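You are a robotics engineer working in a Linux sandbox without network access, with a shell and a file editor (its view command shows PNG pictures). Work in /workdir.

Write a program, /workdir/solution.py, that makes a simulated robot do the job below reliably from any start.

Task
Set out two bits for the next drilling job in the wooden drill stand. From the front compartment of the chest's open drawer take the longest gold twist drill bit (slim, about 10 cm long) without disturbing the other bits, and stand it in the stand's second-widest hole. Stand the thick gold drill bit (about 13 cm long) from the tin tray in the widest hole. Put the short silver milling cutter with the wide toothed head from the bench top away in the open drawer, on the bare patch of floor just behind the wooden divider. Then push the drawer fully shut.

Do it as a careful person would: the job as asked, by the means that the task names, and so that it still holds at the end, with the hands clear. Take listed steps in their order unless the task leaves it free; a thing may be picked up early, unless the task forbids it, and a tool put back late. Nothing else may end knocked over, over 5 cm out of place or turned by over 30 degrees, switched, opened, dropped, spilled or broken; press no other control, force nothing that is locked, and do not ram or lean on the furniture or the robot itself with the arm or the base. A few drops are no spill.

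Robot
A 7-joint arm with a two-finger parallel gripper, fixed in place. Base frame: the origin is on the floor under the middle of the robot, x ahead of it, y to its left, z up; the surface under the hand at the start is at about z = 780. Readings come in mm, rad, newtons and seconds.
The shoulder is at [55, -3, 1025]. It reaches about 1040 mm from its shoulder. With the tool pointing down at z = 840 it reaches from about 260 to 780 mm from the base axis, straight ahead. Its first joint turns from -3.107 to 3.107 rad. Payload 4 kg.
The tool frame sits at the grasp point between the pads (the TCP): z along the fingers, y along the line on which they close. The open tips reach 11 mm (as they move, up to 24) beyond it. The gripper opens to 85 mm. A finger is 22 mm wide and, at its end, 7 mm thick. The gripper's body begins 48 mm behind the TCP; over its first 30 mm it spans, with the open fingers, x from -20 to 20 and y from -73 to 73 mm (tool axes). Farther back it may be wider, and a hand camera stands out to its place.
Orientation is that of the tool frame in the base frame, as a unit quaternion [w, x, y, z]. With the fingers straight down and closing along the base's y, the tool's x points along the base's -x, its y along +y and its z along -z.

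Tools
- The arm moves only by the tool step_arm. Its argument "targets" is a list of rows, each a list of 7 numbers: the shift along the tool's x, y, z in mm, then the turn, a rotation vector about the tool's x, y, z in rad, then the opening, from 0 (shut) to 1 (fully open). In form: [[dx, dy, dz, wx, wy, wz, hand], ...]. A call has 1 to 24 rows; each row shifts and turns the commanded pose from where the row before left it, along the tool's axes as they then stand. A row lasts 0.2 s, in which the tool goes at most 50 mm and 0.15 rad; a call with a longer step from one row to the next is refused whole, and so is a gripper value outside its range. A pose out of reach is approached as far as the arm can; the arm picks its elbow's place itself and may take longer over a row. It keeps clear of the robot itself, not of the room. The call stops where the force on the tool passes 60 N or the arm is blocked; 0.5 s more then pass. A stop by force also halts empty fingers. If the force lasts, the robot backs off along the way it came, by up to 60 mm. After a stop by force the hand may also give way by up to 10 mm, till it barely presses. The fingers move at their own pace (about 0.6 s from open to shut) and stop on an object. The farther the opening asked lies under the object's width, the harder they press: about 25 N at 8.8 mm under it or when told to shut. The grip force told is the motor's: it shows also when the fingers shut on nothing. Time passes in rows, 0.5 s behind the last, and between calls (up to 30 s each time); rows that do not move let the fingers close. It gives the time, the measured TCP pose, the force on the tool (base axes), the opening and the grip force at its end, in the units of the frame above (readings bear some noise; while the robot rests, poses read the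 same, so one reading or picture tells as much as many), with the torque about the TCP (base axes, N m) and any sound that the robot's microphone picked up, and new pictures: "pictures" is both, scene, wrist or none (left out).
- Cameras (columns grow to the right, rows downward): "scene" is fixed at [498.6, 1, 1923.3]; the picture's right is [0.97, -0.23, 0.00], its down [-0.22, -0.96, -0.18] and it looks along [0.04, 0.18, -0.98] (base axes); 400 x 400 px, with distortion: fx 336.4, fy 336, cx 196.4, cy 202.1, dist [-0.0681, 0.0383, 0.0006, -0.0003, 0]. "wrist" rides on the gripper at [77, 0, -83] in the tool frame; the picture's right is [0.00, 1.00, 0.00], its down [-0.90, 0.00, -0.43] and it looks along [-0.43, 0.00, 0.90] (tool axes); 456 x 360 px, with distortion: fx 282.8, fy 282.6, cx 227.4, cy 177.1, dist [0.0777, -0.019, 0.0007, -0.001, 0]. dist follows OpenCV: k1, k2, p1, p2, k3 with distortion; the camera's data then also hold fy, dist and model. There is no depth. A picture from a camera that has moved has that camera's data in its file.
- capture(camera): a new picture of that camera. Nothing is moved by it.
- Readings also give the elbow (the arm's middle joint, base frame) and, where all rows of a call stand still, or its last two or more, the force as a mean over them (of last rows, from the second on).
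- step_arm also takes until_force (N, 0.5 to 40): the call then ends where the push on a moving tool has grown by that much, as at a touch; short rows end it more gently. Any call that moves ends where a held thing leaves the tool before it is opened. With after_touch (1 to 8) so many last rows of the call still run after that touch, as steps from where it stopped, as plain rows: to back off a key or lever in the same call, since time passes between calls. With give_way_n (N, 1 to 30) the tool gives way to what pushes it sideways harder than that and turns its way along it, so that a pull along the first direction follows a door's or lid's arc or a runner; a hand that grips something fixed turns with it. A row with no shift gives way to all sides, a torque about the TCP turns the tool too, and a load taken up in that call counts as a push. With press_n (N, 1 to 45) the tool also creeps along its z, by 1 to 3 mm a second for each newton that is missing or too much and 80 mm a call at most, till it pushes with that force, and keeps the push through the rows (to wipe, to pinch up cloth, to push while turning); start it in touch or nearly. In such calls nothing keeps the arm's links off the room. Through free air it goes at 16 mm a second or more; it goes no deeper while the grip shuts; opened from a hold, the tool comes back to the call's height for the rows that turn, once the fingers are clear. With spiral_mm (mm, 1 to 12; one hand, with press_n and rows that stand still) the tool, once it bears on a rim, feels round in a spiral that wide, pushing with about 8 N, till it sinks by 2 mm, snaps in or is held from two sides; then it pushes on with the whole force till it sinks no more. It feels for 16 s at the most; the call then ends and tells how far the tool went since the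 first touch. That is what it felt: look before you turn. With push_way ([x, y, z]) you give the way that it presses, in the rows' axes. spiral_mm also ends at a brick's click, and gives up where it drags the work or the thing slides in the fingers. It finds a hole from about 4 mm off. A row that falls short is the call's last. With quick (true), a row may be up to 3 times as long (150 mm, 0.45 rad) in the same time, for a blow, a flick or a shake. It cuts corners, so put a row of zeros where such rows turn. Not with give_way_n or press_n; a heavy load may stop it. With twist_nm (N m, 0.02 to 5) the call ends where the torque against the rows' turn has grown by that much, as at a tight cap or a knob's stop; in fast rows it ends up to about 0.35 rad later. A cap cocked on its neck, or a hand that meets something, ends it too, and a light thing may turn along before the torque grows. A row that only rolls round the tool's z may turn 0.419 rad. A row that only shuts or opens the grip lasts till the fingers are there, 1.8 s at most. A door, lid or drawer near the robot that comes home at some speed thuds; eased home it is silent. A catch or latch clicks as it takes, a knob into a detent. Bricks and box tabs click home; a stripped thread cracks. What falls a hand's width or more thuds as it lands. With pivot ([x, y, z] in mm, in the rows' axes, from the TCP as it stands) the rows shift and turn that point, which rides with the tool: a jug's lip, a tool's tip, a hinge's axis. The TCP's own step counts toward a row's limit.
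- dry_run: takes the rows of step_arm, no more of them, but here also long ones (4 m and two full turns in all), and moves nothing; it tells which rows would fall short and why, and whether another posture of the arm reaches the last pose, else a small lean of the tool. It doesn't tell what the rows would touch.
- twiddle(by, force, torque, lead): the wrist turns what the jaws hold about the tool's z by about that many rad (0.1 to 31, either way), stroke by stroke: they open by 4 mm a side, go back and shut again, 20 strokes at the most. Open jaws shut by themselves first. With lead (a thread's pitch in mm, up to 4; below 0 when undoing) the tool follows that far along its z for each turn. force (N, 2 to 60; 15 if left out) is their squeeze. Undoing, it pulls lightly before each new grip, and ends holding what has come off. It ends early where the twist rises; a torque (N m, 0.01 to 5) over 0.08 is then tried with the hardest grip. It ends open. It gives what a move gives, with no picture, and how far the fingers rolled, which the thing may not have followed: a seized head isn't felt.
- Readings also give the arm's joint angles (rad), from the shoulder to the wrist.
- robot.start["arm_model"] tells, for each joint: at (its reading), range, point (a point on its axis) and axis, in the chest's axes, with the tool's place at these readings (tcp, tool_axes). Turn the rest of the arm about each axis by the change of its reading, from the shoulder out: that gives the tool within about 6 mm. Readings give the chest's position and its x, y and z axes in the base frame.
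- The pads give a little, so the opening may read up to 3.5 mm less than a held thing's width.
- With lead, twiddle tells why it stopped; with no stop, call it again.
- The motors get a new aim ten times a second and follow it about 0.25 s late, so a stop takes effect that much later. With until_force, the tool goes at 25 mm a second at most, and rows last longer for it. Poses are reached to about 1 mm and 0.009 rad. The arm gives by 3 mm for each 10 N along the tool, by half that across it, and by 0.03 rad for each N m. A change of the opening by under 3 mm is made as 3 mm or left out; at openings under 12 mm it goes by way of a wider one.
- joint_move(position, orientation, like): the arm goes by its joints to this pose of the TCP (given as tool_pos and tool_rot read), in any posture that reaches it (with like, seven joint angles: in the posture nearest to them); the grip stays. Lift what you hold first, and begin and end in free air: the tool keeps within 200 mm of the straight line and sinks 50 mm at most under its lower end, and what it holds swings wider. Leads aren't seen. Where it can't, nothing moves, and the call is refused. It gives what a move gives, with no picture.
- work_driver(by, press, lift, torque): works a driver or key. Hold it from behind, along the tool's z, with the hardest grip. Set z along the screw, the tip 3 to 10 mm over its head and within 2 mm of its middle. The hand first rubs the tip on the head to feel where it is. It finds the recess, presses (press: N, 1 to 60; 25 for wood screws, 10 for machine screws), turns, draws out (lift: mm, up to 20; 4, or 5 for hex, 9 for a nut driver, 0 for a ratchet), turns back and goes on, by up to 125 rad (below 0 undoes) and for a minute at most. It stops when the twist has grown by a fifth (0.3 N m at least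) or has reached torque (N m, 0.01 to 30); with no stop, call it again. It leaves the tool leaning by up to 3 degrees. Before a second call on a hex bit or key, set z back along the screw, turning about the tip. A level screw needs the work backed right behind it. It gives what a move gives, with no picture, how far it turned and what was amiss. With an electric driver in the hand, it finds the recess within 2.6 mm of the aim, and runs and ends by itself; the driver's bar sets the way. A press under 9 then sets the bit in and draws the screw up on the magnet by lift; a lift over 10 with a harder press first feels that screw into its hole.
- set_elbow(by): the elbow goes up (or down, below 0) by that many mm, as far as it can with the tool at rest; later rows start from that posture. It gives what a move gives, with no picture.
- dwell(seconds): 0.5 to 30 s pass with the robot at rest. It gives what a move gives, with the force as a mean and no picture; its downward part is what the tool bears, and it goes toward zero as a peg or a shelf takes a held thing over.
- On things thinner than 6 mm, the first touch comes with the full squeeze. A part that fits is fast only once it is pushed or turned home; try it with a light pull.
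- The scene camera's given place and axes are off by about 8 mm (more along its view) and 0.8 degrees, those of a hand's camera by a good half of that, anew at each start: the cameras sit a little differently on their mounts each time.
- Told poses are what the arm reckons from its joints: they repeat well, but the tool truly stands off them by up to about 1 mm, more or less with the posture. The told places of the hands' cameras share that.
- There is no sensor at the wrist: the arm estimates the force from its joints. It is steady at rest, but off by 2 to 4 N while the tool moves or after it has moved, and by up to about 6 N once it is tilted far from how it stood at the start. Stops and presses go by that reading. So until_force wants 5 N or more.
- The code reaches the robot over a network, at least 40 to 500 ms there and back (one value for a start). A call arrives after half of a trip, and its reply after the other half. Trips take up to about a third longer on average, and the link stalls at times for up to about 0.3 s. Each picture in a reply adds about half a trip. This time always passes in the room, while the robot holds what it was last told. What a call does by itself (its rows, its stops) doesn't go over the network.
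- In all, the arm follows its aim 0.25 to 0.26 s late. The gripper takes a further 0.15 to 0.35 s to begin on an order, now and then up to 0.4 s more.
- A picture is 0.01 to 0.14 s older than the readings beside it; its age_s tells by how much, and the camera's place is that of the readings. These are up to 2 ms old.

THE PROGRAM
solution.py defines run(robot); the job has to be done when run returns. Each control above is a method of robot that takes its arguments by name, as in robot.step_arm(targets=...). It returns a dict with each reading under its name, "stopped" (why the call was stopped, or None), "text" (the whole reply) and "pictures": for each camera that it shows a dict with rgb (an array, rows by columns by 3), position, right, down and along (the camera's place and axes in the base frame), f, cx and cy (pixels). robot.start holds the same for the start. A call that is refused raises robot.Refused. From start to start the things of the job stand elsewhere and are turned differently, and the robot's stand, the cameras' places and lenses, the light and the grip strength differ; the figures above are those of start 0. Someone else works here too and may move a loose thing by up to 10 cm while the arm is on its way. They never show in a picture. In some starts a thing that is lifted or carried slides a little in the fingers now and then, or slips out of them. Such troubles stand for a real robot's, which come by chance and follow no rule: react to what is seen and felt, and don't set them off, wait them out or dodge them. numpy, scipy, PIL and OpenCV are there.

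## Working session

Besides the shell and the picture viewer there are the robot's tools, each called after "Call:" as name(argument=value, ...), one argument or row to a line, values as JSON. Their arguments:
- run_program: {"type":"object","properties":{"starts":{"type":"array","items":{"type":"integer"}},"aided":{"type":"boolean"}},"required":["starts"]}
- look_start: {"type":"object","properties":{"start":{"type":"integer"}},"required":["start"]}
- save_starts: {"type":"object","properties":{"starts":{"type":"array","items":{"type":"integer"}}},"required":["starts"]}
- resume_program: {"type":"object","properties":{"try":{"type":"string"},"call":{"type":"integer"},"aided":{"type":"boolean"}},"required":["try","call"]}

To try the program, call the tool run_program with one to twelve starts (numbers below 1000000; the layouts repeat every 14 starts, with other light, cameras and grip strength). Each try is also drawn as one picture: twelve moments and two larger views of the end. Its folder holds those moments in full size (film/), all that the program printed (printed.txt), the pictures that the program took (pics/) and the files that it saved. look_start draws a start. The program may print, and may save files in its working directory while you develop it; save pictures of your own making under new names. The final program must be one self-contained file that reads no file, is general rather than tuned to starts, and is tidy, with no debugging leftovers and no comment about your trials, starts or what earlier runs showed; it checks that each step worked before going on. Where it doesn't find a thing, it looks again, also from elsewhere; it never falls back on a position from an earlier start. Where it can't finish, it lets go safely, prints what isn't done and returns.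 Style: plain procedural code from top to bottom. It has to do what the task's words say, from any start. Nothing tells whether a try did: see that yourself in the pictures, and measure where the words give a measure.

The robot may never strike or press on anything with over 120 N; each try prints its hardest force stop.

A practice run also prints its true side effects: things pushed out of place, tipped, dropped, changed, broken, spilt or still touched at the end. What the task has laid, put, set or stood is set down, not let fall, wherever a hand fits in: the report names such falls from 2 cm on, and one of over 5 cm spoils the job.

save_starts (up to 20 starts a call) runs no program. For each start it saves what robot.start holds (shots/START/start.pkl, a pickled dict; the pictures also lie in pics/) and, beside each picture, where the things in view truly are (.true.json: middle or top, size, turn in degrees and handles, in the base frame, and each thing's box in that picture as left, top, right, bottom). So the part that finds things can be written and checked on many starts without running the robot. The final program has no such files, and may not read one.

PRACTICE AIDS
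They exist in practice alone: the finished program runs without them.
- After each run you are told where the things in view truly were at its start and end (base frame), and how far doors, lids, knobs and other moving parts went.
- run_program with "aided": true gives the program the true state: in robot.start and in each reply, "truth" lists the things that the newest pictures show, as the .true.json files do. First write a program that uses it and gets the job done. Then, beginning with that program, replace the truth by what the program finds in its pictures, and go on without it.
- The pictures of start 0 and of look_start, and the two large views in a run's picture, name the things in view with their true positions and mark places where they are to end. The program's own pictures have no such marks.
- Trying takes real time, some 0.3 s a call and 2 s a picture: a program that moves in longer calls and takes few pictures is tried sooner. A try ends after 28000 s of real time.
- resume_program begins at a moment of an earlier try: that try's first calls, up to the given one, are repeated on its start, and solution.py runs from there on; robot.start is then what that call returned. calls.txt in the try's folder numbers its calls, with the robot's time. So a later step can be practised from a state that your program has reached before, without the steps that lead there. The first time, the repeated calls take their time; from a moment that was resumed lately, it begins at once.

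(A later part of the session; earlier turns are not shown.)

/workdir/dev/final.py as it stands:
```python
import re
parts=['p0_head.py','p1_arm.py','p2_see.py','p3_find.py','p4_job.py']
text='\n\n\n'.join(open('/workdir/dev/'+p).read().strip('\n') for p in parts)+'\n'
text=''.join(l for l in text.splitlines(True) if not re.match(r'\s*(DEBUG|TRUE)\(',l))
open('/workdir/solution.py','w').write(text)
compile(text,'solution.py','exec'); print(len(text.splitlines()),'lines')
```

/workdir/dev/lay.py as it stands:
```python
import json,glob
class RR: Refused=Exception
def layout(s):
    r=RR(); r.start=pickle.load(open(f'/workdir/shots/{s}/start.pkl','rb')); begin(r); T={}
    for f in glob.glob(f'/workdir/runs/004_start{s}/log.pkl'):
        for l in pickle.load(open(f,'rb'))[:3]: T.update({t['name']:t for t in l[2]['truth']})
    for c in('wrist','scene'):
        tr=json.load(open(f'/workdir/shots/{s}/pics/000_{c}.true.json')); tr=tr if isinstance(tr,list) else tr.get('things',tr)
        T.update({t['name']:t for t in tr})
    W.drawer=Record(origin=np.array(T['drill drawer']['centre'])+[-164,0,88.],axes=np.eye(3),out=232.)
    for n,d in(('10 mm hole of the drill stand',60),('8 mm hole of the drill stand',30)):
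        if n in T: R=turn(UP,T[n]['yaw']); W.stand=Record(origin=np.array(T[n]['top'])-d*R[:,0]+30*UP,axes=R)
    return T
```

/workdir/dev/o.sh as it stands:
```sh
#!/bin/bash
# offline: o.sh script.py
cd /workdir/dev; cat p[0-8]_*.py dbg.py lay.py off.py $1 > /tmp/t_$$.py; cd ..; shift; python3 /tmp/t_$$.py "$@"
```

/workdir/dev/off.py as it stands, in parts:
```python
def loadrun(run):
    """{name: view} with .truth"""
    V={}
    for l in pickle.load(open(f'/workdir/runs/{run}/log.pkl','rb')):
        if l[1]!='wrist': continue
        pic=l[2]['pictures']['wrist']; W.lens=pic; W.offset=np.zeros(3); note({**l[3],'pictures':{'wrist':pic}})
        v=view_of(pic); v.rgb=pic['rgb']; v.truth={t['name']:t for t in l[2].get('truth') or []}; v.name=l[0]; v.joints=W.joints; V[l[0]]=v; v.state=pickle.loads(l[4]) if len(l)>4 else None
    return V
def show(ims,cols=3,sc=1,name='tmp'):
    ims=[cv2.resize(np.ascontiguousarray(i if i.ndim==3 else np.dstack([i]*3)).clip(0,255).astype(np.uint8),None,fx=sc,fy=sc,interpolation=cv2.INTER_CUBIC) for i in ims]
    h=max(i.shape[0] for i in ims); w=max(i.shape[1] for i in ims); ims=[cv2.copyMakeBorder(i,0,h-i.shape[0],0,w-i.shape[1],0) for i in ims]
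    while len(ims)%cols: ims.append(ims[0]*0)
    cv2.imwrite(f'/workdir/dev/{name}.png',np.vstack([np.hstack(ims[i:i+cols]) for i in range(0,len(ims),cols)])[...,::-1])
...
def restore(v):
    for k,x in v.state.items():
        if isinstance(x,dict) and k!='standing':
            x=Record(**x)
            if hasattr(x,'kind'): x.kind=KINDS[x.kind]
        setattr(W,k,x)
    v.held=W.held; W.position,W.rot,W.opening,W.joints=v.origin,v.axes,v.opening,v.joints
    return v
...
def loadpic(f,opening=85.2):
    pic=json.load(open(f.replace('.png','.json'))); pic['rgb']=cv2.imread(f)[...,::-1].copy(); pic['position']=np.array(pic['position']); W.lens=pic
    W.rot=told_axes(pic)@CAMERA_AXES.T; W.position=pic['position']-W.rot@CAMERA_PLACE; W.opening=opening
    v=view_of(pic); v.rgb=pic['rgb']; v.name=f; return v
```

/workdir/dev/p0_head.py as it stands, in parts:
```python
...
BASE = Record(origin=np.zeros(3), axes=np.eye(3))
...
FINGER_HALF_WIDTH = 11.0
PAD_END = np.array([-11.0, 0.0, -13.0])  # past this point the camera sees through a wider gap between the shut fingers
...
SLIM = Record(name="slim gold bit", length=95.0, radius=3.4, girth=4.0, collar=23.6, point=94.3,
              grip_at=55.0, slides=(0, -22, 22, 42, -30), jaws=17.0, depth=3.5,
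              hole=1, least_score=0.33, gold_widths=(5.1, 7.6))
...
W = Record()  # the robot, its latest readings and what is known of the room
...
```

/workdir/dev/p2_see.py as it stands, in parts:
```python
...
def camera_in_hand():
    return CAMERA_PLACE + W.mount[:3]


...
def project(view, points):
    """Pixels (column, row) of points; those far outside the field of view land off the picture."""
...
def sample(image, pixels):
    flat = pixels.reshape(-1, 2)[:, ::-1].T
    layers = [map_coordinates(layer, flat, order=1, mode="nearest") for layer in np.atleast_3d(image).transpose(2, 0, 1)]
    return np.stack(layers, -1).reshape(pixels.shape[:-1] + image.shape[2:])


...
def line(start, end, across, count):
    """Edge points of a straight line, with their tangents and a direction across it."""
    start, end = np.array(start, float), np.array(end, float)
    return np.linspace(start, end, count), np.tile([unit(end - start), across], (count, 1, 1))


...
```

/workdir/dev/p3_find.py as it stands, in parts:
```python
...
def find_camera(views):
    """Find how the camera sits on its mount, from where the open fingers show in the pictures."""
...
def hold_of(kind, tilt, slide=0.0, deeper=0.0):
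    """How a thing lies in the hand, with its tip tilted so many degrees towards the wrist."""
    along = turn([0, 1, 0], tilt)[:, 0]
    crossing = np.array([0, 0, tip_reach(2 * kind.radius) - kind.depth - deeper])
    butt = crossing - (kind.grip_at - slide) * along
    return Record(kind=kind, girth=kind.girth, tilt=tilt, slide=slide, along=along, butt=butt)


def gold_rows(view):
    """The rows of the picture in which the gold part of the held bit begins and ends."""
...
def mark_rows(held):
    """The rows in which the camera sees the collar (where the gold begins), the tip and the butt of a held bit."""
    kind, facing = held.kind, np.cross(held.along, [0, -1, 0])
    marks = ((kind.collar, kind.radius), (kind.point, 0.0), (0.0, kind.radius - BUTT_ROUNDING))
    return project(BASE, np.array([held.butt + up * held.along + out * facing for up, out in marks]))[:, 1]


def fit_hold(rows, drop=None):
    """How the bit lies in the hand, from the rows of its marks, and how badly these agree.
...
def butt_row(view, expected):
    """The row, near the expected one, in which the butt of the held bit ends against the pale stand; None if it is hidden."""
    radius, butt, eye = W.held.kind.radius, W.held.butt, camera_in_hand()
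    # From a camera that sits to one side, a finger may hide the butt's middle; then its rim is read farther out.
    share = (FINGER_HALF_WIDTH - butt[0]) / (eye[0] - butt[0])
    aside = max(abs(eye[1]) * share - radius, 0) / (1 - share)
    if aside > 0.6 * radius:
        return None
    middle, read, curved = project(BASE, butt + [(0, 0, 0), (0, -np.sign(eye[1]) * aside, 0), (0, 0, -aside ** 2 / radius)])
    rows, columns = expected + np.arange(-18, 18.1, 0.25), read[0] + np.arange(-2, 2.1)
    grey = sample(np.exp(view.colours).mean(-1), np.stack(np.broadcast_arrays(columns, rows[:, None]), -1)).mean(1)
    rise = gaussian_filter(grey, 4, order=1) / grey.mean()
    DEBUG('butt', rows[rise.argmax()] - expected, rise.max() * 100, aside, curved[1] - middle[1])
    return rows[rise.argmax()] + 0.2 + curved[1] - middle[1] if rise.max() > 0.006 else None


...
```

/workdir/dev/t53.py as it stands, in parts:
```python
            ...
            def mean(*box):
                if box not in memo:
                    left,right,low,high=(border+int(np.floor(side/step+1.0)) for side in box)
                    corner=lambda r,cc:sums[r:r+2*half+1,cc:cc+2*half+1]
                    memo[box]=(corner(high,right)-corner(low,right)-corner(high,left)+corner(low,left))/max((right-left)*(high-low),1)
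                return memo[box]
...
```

View /workdir/dev/tmp.png

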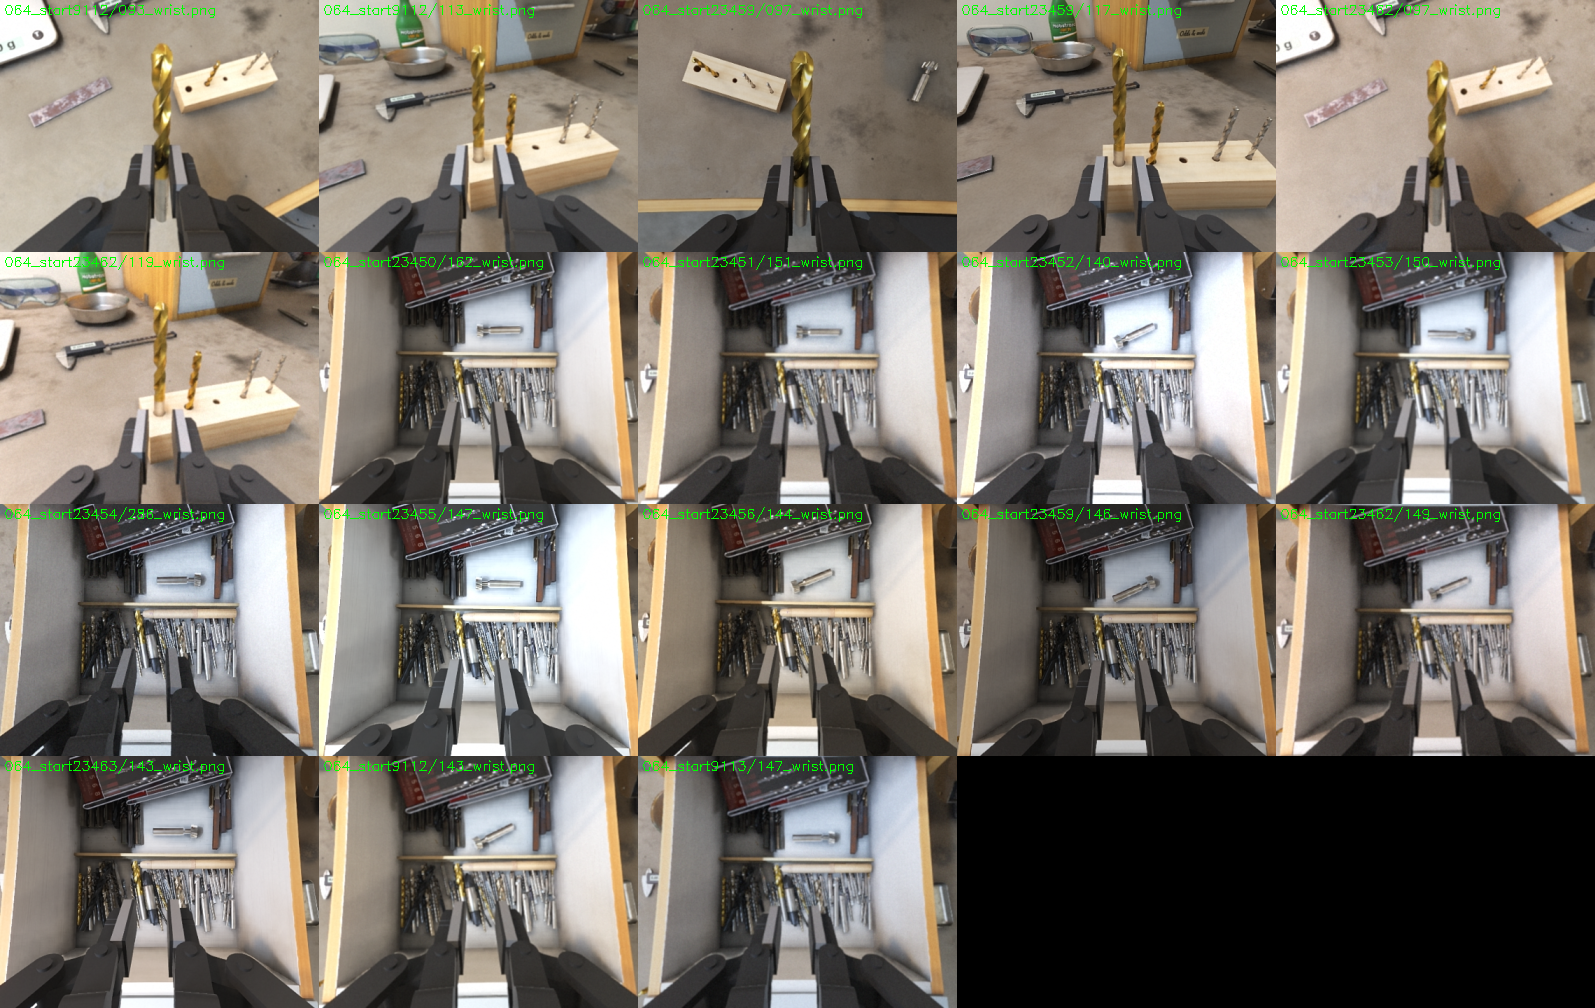

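View /workdir/dev/tmp2.png

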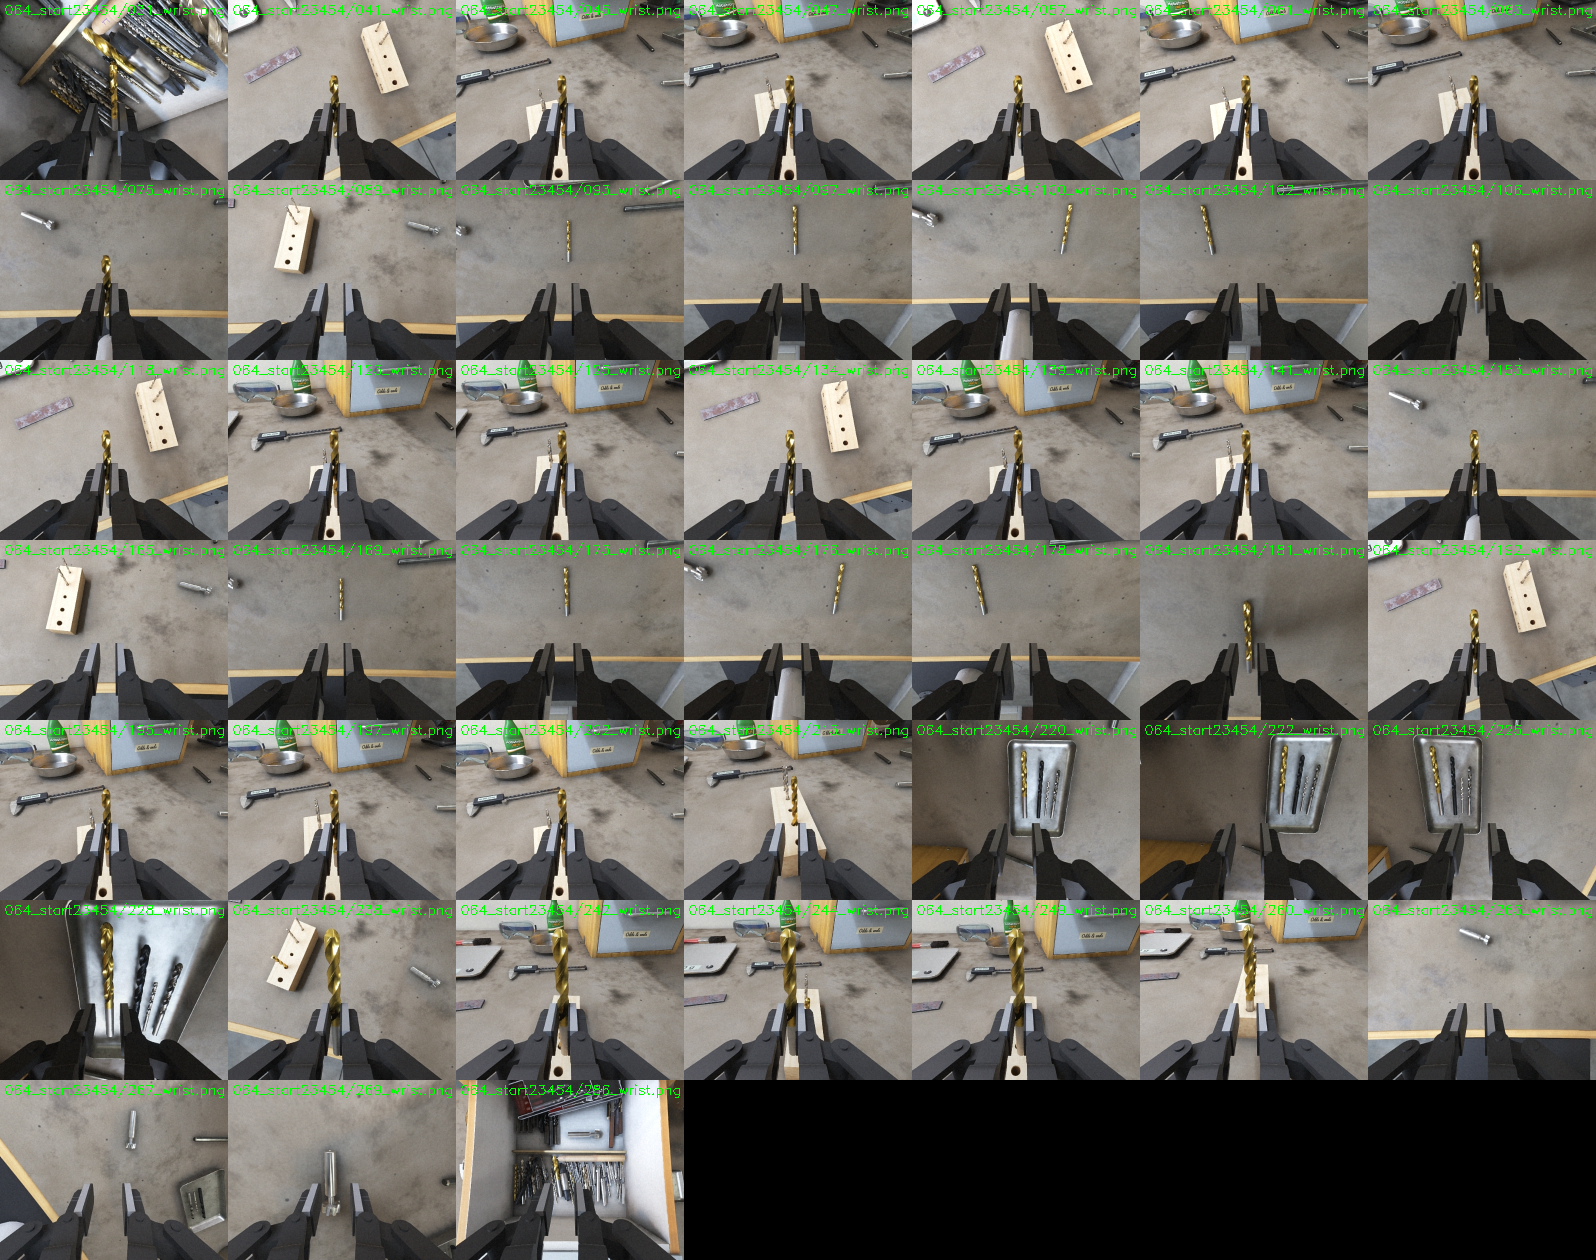

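```bash
cd /workdir; cat > dev/t57.py <<'EOF'
P='/workdir/runs/064_start23454/pics/%03d_wrist.png'
views=[loadpic(P%i) for i in (5,8,12)]; find_camera(views); print(W.mount)
ims=[]
for a,b in ((41,47),(57,63),(118,125),(134,141),(192,197)):
    W.gripped_tilt=11.; W.held=hold_of(SLIM,11.); v=loadpic(P%a,6.8); r=gold_rows(v); W.held,_=fit_hold(r)
    w=loadpic(P%b,6.8); collar,tip,butt=mark_rows(W.held); sc,st=gold_rows(w); sb=butt_row(w,butt+sc-collar)
    print(a,b,r,'expected',np.array([collar,tip,butt]),'seen',sc,st,sb)
    for u,rows in ((v,r),(w,(sc,st,sb or 0))):
        im=cv2.resize((255*(u.rgb[130:360,190:245]/255.)**0.6).astype(np.uint8),None,fx=3,fy=3,interpolation=cv2.INTER_CUBIC)
        for y in rows: cv2.line(im,(0,int((y-130+.5)*3)),(35,int((y-130+.5)*3)),(255,0,255),1)
        ims.append(im)
show(ims,10,1)
EOF
dev/o.sh t57.py
```

```text
[-2.76  6.27 -0.55  0.04 -0.29  0.24]
    0 hold [266.5 150.5] [17.53  3.6  -0.04] [ 0.13 -0.08 -0.06  1.71] 11.0
    0 butt 16.0 5.41 0.0 0.0
41 47 (np.float64(266.5), np.float64(150.5)) expected [266.69 150.35 287.29] seen 274.5 150.5 311.2987841104894
    0 hold [266.5 150.5] [17.53  3.6  -0.04] [ 0.13 -0.08 -0.06  1.71] 11.0
    0 butt 16.0 5.35 0.0 0.0
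57 63 (np.float64(266.5), np.float64(150.5)) expected [266.69 150.35 287.29] seen 274.5 150.5 311.2987841104894
    0 hold [269.5 140.5] [11.75  4.86 -0.07] [ 0.2  -0.13 -0.1   0.37] 11.0
    0 butt 16.5 4.21 0.0 0.0
118 125 (np.float64(269.5), np.float64(140.5)) expected [269.8  140.23 294.88] seen 269.5 139.5 311.2734218173206
    0 hold [269.5 139.5] [11.49  5.12 -0.05] [ 0.14 -0.09 -0.07  0.24] 11.0
    0 butt 15.25 3.71 0.0 0.0
134 141 (np.float64(269.5), np.float64(139.5)) expected [269.71 139.32 295.03] seen 270.5 139.5 311.27327434629643
    0 hold [267.5 138.5] [12.32  5.96 -0.11] [ 0.31 -0.2  -0.15  0.63] 11.0
    0 butt 0.5 3.59 0.0 0.0
192 197 (np.float64(267.5), np.float64(138.5)) expected [267.97 138.09 292.84] seen 268.5 138.5 294.07621164308046
```

View /workdir/dev/tmp.png

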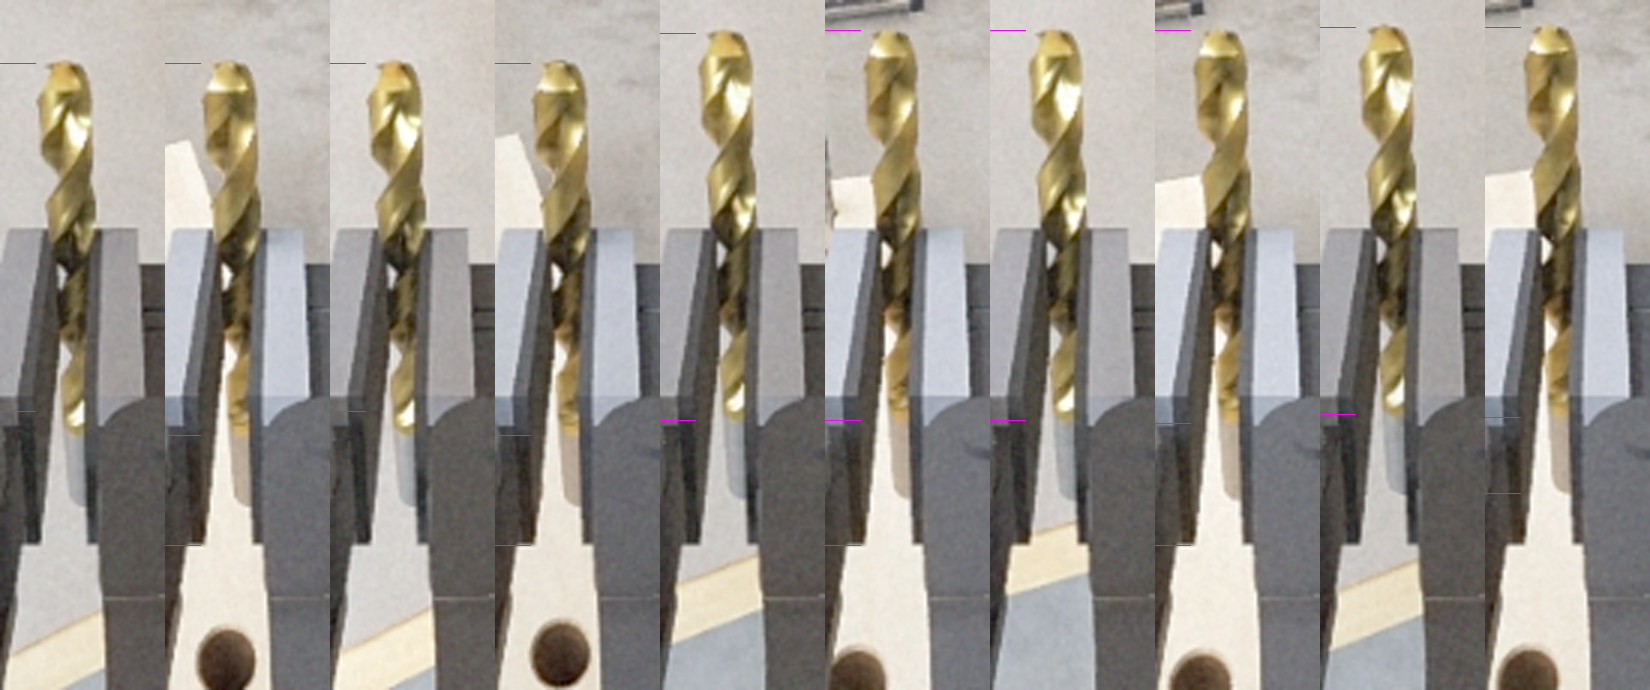

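```bash
cd /workdir; cat > dev/t58.py <<'EOF'
import os
def DEBUG(*a): pass
def butt_new(view, expected, margin=1.3):
    radius, butt, eye = W.held.kind.radius, W.held.butt, camera_in_hand()
    share = (FINGER_HALF_WIDTH - butt[0]) / (eye[0] - butt[0])
    hidden = (abs(eye[1]) * share - radius) / (1 - share)
    if hidden > 0.6 * radius: return None,hidden,0
    aside=np.clip(hidden+margin,0,0.6*radius)
    middle, read, curved = project(BASE, butt + [(0, 0, 0), (0, -np.sign(eye[1]) * aside, 0), (0, 0, -aside ** 2 / radius)])
    rows, columns = expected + np.arange(-18, 18.1, 0.25), read[0] + np.arange(-2, 2.1)
    grey = sample(np.exp(view.colours).mean(-1), np.stack(np.broadcast_arrays(columns, rows[:, None]), -1)).mean(1)
    rise = gaussian_filter(grey, 4, order=1) / grey.mean()
    pad=project(BASE,PAD_END*[-1,1,1])[1]
    return (rows[rise.argmax()] + 0.2 + curved[1] - middle[1] if rise.max() > 0.006 else None),hidden,rise.max()
n=0; ims=[]; seen=set()
def case(tag,v):
    collar,tip,butt=mark_rows(W.held)
    try: sc,st=gold_rows(v)
    except Failed: return
    e=butt+sc-collar; old=butt_row(v,e); new,hid,r=butt_new(v,e)
    if hid>-1.3 and (tag[0],W.held.kind.name) not in seen:
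        seen.add((tag[0],W.held.kind.name))
        print(tag,W.held.kind.name[:5],'eye %.1f hidden %.1f exp %.1f'%(camera_in_hand()[1],hid,e),'old',old and round(old,1),'new',new and round(new,1),'%.3f'%r,'pad rows',project(BASE,np.array([PAD_END*[-1,1,1],PAD_END]))[:,1])
        c=int(project(BASE,W.held.butt)[0]); im=cv2.resize((255*(v.rgb[260:350,c-20:c+20]/255.)**0.6).astype(np.uint8),None,fx=4,fy=4,interpolation=cv2.INTER_CUBIC)
        for y,x,col in((old,0,(255,0,255)),(new,125,(0,255,0))):
            if y: cv2.line(im,(x,int((y-260+.5)*4)),(x+35,int((y-260+.5)*4)),col,1)
        cv2.putText(im,str(tag[0]),(2,14),0,0.5,(0,255,0)); ims.append(im)
for f in sorted(glob.glob('/workdir/runs/0[3-6]*/log.pkl'))[::-1]:
    run=os.path.basename(os.path.dirname(f))
    if int(run[:3])<33: continue
    try: V=list(loadrun(run).values())
    except Exception as e: continue
    for a,b,c in zip(V,V[1:],V[2:]):
        if 'stand_view' in a.name and 'hover' in b.name and 'hover' in c.name and c.state and c.state['held']:
            restore(c); n+=1; case((run.split('start')[1],run[:3],c.name),c)
P='/workdir/runs/064_start23454/pics/%03d_wrist.png'; W.held=None; W.drawer=None
views=[loadpic(P%i) for i in (5,8,12)]; find_camera(views)
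for a,b in ((41,47),(118,125),(192,197)):
    W.gripped_tilt=11.; W.held=hold_of(SLIM,11.); v=loadpic(P%a,6.8); W.held,_=fit_hold(gold_rows(v)); case((f'23454.{b}',),loadpic(P%b,6.8))
print(n); show(ims,10,1)
EOF
dev/o.sh t58.py
```

```text
('7', '048', '11_hover') slim  eye -6.9 hidden -0.1 exp 304.9 old 304.3 new 304.5 0.052 pad rows [263.83 311.42]
('4211', '048', '11_hover') slim  eye 9.2 hidden 1.7 exp 311.9 old 313.2 new 313.8 0.030 pad rows [287.11 335.4 ]
('4211', '048', '21_hover') thick eye 9.2 hidden -1.0 exp 311.7 old 317.9 new 317.9 0.036 pad rows [287.11 335.4 ]
('308', '048', '11_hover') slim  eye -5.6 hidden -1.3 exp 310.6 old 310.8 new 310.8 0.043 pad rows [288.35 342.3 ]
('7068', '047', '11_hover') slim  eye 7.8 hidden 0.7 exp 304.7 old 305.1 new 306.1 0.038 pad rows [272.48 320.09]
('7021', '047', '11_hover') slim  eye -6.9 hidden 0.3 exp 309.2 old 309.7 new 310.1 0.036 pad rows [267.51 318.64]
('208', '036', '11_hover') slim  eye -6.6 hidden -0.4 exp 292.3 old 293.7 new 293.8 0.051 pad rows [271.12 321.94]
('10', '033', '11_hover') slim  eye 5.1 hidden -1.3 exp 327.2 old 326.4 new 326.4 0.055 pad rows [271.63 326.17]
('23454.47',) slim  eye 6.3 hidden -0.7 exp 295.1 old 311.3 new 298.5 0.038 pad rows [261.3  311.04]
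('23454.125',) slim  eye 6.3 hidden -0.7 exp 294.6 old 311.3 new 295.9 0.035 pad rows [261.3  311.04]
('23454.197',) slim  eye 6.3 hidden -0.7 exp 293.4 old 294.1 new 294.2 0.039 pad rows [261.3  311.04]
134
```

View /workdir/dev/tmp.png

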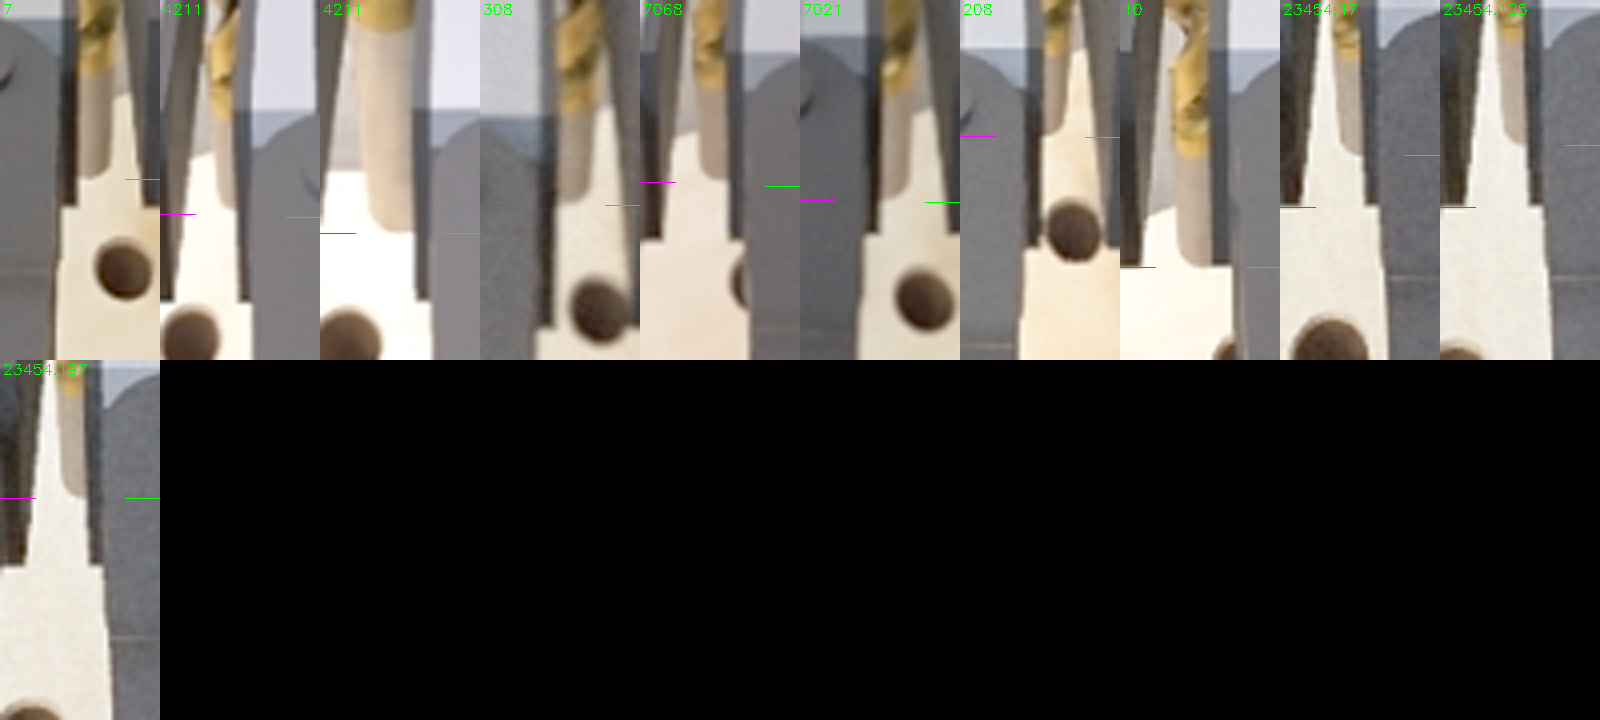

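```bash
cd /workdir; python3 - <<'EOF'
p='dev/p3_find.py'; s=open(p).read()
a=s.index("    # From a camera that sits to one side, a finger"); b=s.index("    rows, columns = expected + np.arange(-18")
s=s[:a]+'''    # From a camera that sits to one side, a finger may hide the butt's middle; then its rim is read clear of that finger.
    share = (FINGER_HALF_WIDTH - butt[0]) / (eye[0] - butt[0])
    hidden = (abs(eye[1]) * share - radius) / (1 - share)
    if hidden > 0.6 * radius:
        return None
    aside = np.clip(hidden + 1.5, 0, 0.6 * radius)
    middle, read, curved = project(BASE, butt + [(0, 0, 0), (0, -np.sign(eye[1]) * aside, 0), (0, 0, -aside ** 2 / radius / 2)])
'''+s[b:]
open(p,'w').write(s)
EOF
dev/o.sh t58.py | cut -c1-100; dev/build.sh p0_head.py p1_arm.py p2_see.py p3_find.py p4_job.py dbg.py
```

```text
('7', '048', '11_hover') slim  eye -6.9 hidden -0.1 exp 304.9 old 304.3 new 304.5 0.052 pad rows [26
('4211', '048', '11_hover') slim  eye 9.2 hidden 1.7 exp 311.9 old 312.8 new 313.8 0.030 pad rows [2
('4211', '048', '21_hover') thick eye 9.2 hidden -1.0 exp 311.7 old 317.9 new 317.9 0.036 pad rows [
('308', '048', '11_hover') slim  eye -5.6 hidden -1.3 exp 310.6 old 310.5 new 310.8 0.043 pad rows [
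('7068', '047', '11_hover') slim  eye 7.8 hidden 0.7 exp 304.7 old 305.3 new 306.1 0.038 pad rows [2
('7021', '047', '11_hover') slim  eye -6.9 hidden 0.3 exp 309.2 old 309.4 new 310.1 0.036 pad rows [
('208', '036', '11_hover') slim  eye -6.6 hidden -0.4 exp 292.3 old 293.7 new 293.8 0.051 pad rows [
('10', '033', '11_hover') slim  eye 5.1 hidden -1.3 exp 327.2 old 326.4 new 326.4 0.055 pad rows [27
('23454.47',) slim  eye 6.3 hidden -0.7 exp 295.1 old 298.4 new 298.5 0.038 pad rows [261.3  311.04]
('23454.125',) slim  eye 6.3 hidden -0.7 exp 294.6 old 295.9 new 295.9 0.035 pad rows [261.3  311.04
('23454.197',) slim  eye 6.3 hidden -0.7 exp 293.4 old 294.0 new 294.2 0.039 pad rows [261.3  311.04
134
1742 ../solution.py
```

Call:
run_program(
  starts=[23454,4211,7068],
  aided=true,
)

```text
start 23454: the program ran to its end; ended at 266 s after 123 calls; force stops 0; side effects: none; picture: runs/065_start23454/film.png
truly, at the start (base frame, mm): 6.8 mm twist drill bit middle [556.0, 261.0, 1015.0], turned -42.0 degrees; 8 mm hole of the drill stand top [351.0, 463.0, 790.0], turned 173.0 degrees; used 10 mm twist drill bit middle [584.0, -112.0, 789.0], turned -84.0 degrees; 10 mm hole of the drill stand top [321.0, 467.0, 790.0], turned 173.0 degrees; T-slot mill middle [417.0, 162.0, 788.0], turned -112.0 degrees; drill drawer back compartment top [672.0, 172.0, 1005.0], turned -90.0 degrees; drill drawer middle [639.0, 200.0, 1051.0], slid to 232.0 (shut 0.0, open 285.0); stub drill bit middle [560.0, 162.0, 1013.0], turned 7.0 degrees; 3 mm twist drill bit middle [544.0, 196.0, 1009.0], turned 11.0 degrees; spotting drill middle [567.0, 137.0, 1009.0], turned -1.0 degrees; 4 mm twist drill bit middle [557.0, 186.0, 1010.0], turned 22.0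 degrees; transfer punch middle [571.0, 151.0, 1006.0], turned -171.0 degrees; reamer middle [566.0, 178.0, 1008.0], turned 15.0 degrees; countersink middle [582.0, 157.0, 1008.0], turned 9.0 degrees; centre drill middle [586.0, 146.0, 1008.0], turned 2.0 degrees; corner rounding mill middle [568.0, 209.0, 1012.0], turned 11.0 degrees
truly, at the end (base frame, mm): 6.8 mm twist drill bit middle [352.0, 469.0, 837.0], turned 146.0 degrees; 8 mm hole of the drill stand top [353.0, 468.0, 790.0], turned 171.0 degrees; used 10 mm twist drill bit middle [324.0, 473.0, 856.0], turned 169.0 degrees; 10 mm hole of the drill stand top [324.0, 473.0, 790.0], turned 171.0 degrees; drill drawer middle [871.0, 200.0, 1051.0], slid to 0.0 (shut 0.0, open 285.0); hand tool drawer middle [871.0, 200.0, 1198.0], slid to 0.0 (shut 0.0, open 285.0); ear defenders middle [900.0, 200.0, 1346.0], turned -75.0 degrees; odds and ends drawer middle [869.0, 200.0, 874.0], slid to 0.0 (shut 0.0, open 285.0); centre punch middle [600.0, 70.0, 785.0], turned -22.0 degrees; left eye shield middle [754.0, -173.0, 995.0], turned to -0.0 degrees (shut 0.0, open 95.0); digital caliper middle [619.0, 495.0, 784.0], turned -90.0 degrees
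truly, parts that move: drill drawer slides from 0 (shut) to 285 (open) mm: 232 at the start, -0 to 232 on the way, 0 at the end; caliper slider slides from 0 (shut) to 140 (open) mm: 0 at the start, 0 to 0 on the way, 0 at the end; left eye shield turns from 0 (shut) to 95 (open) degrees: -0 at the start, -0 to -0 on the way, -0 at the end; left tool rest slides from 0 (shut) to 14 (open) mm: 0 at the start, 0 to 0 on the way, 0 at the end; left tool rest knob turns from 0 (shut) to 90 (open) degrees: 0 at the start, 0 to 0 on the way, 0 at the end; hand tool drawer slides from 0 (shut) to 285 (open) mm: 0 at the start, 0 to 0 on the way, 0 at the end; odds and ends drawer slides from 0 (shut) to 285 (open) mm: 0 at the start, 0 to 0 on the way, 0 at the end
Done.

start 4211: the program ran to its end; ended at 288 s after 130 calls; force stops 0; side effects: none; picture: runs/065_start4211/film.png
truly, at the start (base frame, mm): 8 mm hole of the drill stand top [430.0, 370.0, 790.0], turned -90.0 degrees; used 10 mm twist drill bit middle [634.0, -162.0, 789.0], turned -84.0 degrees; 10 mm hole of the drill stand top [430.0, 340.0, 790.0], turned -90.0 degrees; T-slot mill middle [480.0, 85.0, 788.0], turned -121.0 degrees; drill drawer back compartment top [722.0, 122.0, 1005.0], turned -90.0 degrees; drill drawer middle [689.0, 150.0, 1051.0], slid to 232.0 (shut 0.0, open 285.0); stub drill bit middle [610.0, 112.0, 1013.0], turned 7.0 degrees; spotting drill middle [617.0, 87.0, 1009.0], turned -1.0 degrees; thread tap middle [642.0, 65.0, 1007.0], turned 9.0 degrees; countersink middle [648.0, 38.0, 1008.0], turned -1.0 degrees; centre drill middle [636.0, 96.0, 1008.0], turned 2.0 degrees; centre drill middle [649.0, 50.0, 1007.0], turned 5.0 degrees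; countersink middle [648.0, 61.0, 1007.0], turned 9.0 degrees; countersink middle [650.0, 75.0, 1007.0], turned 8.0 degrees; corner rounding mill middle [618.0, 159.0, 1012.0], turned 11.0 degrees; wooden cap middle [668.0, 62.0, 1017.0], turned 34.0 degrees
truly, at the end (base frame, mm): 6.8 mm twist drill bit middle [430.0, 372.0, 837.0], turned 175.0 degrees; 8 mm hole of the drill stand top [432.0, 372.0, 790.0], turned -89.0 degrees; used 10 mm twist drill bit middle [432.0, 342.0, 856.0], turned -96.0 degrees; 10 mm hole of the drill stand top [432.0, 342.0, 790.0], turned -89.0 degrees; drill drawer middle [921.0, 150.0, 1051.0], slid to 0.0 (shut 0.0, open 285.0); hand tool drawer middle [921.0, 150.0, 1198.0], slid to 0.0 (shut 0.0, open 285.0); ear defenders middle [950.0, 150.0, 1346.0], turned -75.0 degrees; odds and ends drawer middle [919.0, 150.0, 874.0], slid to 0.0 (shut 0.0, open 285.0); centre punch middle [650.0, 20.0, 785.0], turned -22.0 degrees; left eye shield middle [804.0, -223.0, 995.0], turned to -0.0 degrees (shut 0.0, open 95.0); digital caliper middle [669.0, 445.0, 784.0], turned -90.0 degrees
truly, parts that move: drill drawer slides from 0 (shut) to 285 (open) mm: 232 at the start, -0 to 232 on the way, 0 at the end; parts scale tare button slides from 0 (shut) to 2 (open) mm: -0 at the start, -0 to -0 on the way, -0 at the end; caliper slider slides from 0 (shut) to 140 (open) mm: 0 at the start, 0 to 0 on the way, 0 at the end; left eye shield turns from 0 (shut) to 95 (open) degrees: -0 at the start, -0 to -0 on the way, -0 at the end; left tool rest slides from 0 (shut) to 14 (open) mm: 0 at the start, 0 to 0 on the way, 0 at the end; left tool rest knob turns from 0 (shut) to 90 (open) degrees: 0 at the start, 0 to 0 on the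 way, 0 at the end; hand tool drawer slides from 0 (shut) to 285 (open) mm: 0 at the start, 0 to 0 on the way, 0 at the end; odds and ends drawer slides from 0 (shut) to 285 (open) mm: 0 at the start, 0 to 0 on the way, 0 at the end
Done.

start 7068: the program ran to its end; ended at 255 s after 123 calls; force stops 0; side effects: none; picture: runs/065_start7068/film.png
truly, at the start (base frame, mm): 6.8 mm twist drill bit middle [606.0, 211.0, 1015.0], turned -42.0 degrees; 8 mm hole of the drill stand top [451.0, 445.0, 790.0], turned 80.0 degrees; used 10 mm twist drill bit middle [634.0, -162.0, 789.0], turned -84.0 degrees; 10 mm hole of the drill stand top [456.0, 475.0, 790.0], turned 80.0 degrees; T-slot mill middle [478.0, 109.0, 788.0], turned 158.0 degrees; drill drawer back compartment top [722.0, 122.0, 1005.0], turned -90.0 degrees; drill drawer middle [689.0, 150.0, 1051.0], slid to 232.0 (shut 0.0, open 285.0); 3 mm twist drill bit middle [594.0, 145.0, 1009.0], turned 11.0 degrees; 3.5 mm twist drill bit middle [595.0, 141.0, 1007.0], turned 27.0 degrees; 3 mm twist drill bit middle [605.0, 183.0, 1006.0], turned 11.0 degrees; 4 mm twist drill bit middle [607.0, 136.0, 1010.0], turned 22.0 degrees; 3.5 mm twist drill bit middle [616.0, 199.0, 1007.0], turned 11.0 degrees; 3.5 mm twist drill bit middle [616.0, 215.0, 1007.0], turned 10.0 degrees; corner rounding mill middle [618.0, 159.0, 1012.0], turned 11.0 degrees; 3 mm twist drill bit middle [617.0, 182.0, 1006.0], turned 11.0 degrees; stub drill bit middle [610.0, 112.0, 1013.0], turned 7.0 degrees
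truly, at the end (base frame, mm): 6.8 mm twist drill bit middle [451.0, 448.0, 837.0], turned 112.0 degrees; 8 mm hole of the drill stand top [452.0, 446.0, 790.0], turned 80.0 degrees; used 10 mm twist drill bit middle [458.0, 476.0, 856.0], turned 83.0 degrees; 10 mm hole of the drill stand top [458.0, 476.0, 790.0], turned 80.0 degrees; drill drawer middle [921.0, 150.0, 1051.0], slid to 0.0 (shut 0.0, open 285.0); hand tool drawer middle [921.0, 150.0, 1198.0], slid to 0.0 (shut 0.0, open 285.0); odds and ends drawer middle [919.0, 150.0, 874.0], slid to 0.0 (shut 0.0, open 285.0); centre punch middle [650.0, 20.0, 785.0], turned -22.0 degrees; left eye shield middle [804.0, -223.0, 995.0], turned to -0.0 degrees (shut 0.0, open 95.0); digital caliper middle [670.0, 445.0, 784.0], turned -90.0 degrees
truly, parts that move: drill drawer slides from 0 (shut) to 285 (open) mm: 232 at the start, -0 to 232 on the way, 0 at the end; parts scale tare button slides from 0 (shut) to 2 (open) mm: -0 at the start, -0 to -0 on the way, -0 at the end; caliper slider slides from 0 (shut) to 140 (open) mm: 0 at the start, 0 to 0 on the way, 0 at the end; left eye shield turns from 0 (shut) to 95 (open) degrees: -0 at the start, -0 to -0 on the way, -0 at the end; hand tool drawer slides from 0 (shut) to 285 (open) mm: 0 at the start, 0 to 0 on the way, 0 at the end; odds and ends drawer slides from 0 (shut) to 285 (open) mm: 0 at the start, 0 to 0 on the way, 0 at the end
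Done.
```

```bash
cd /workdir; python3 dev/final.py; python3 dev/lint.py; cp solution.py dev/final_v6.py; wc solution.py; diff dev/final_v5.py solution.py
```

```text
1677 lines
unused top-level ['run']
[] 128
 1677 10658 77873 solution.py
995c995
<     # From a camera that sits to one side, a finger may hide the butt's middle; then its rim is read farther out.
---
>     # From a camera that sits to one side, a finger may hide the butt's middle; then its rim is read clear of that finger.
997,998c997,998
<     aside = max(abs(eye[1]) * share - radius, 0) / (1 - share)
<     if aside > 0.6 * radius:
---
>     hidden = (abs(eye[1]) * share - radius) / (1 - share)
>     if hidden > 0.6 * radius:
1000c1000,1001
<     middle, read, curved = project(BASE, butt + [(0, 0, 0), (0, -np.sign(eye[1]) * aside, 0), (0, 0, -aside ** 2 / radius)])
---
>     aside = np.clip(hidden + 1.5, 0, 0.6 * radius)
>     middle, read, curved = project(BASE, butt + [(0, 0, 0), (0, -np.sign(eye[1]) * aside, 0), (0, 0, -aside ** 2 / radius / 2)])
```

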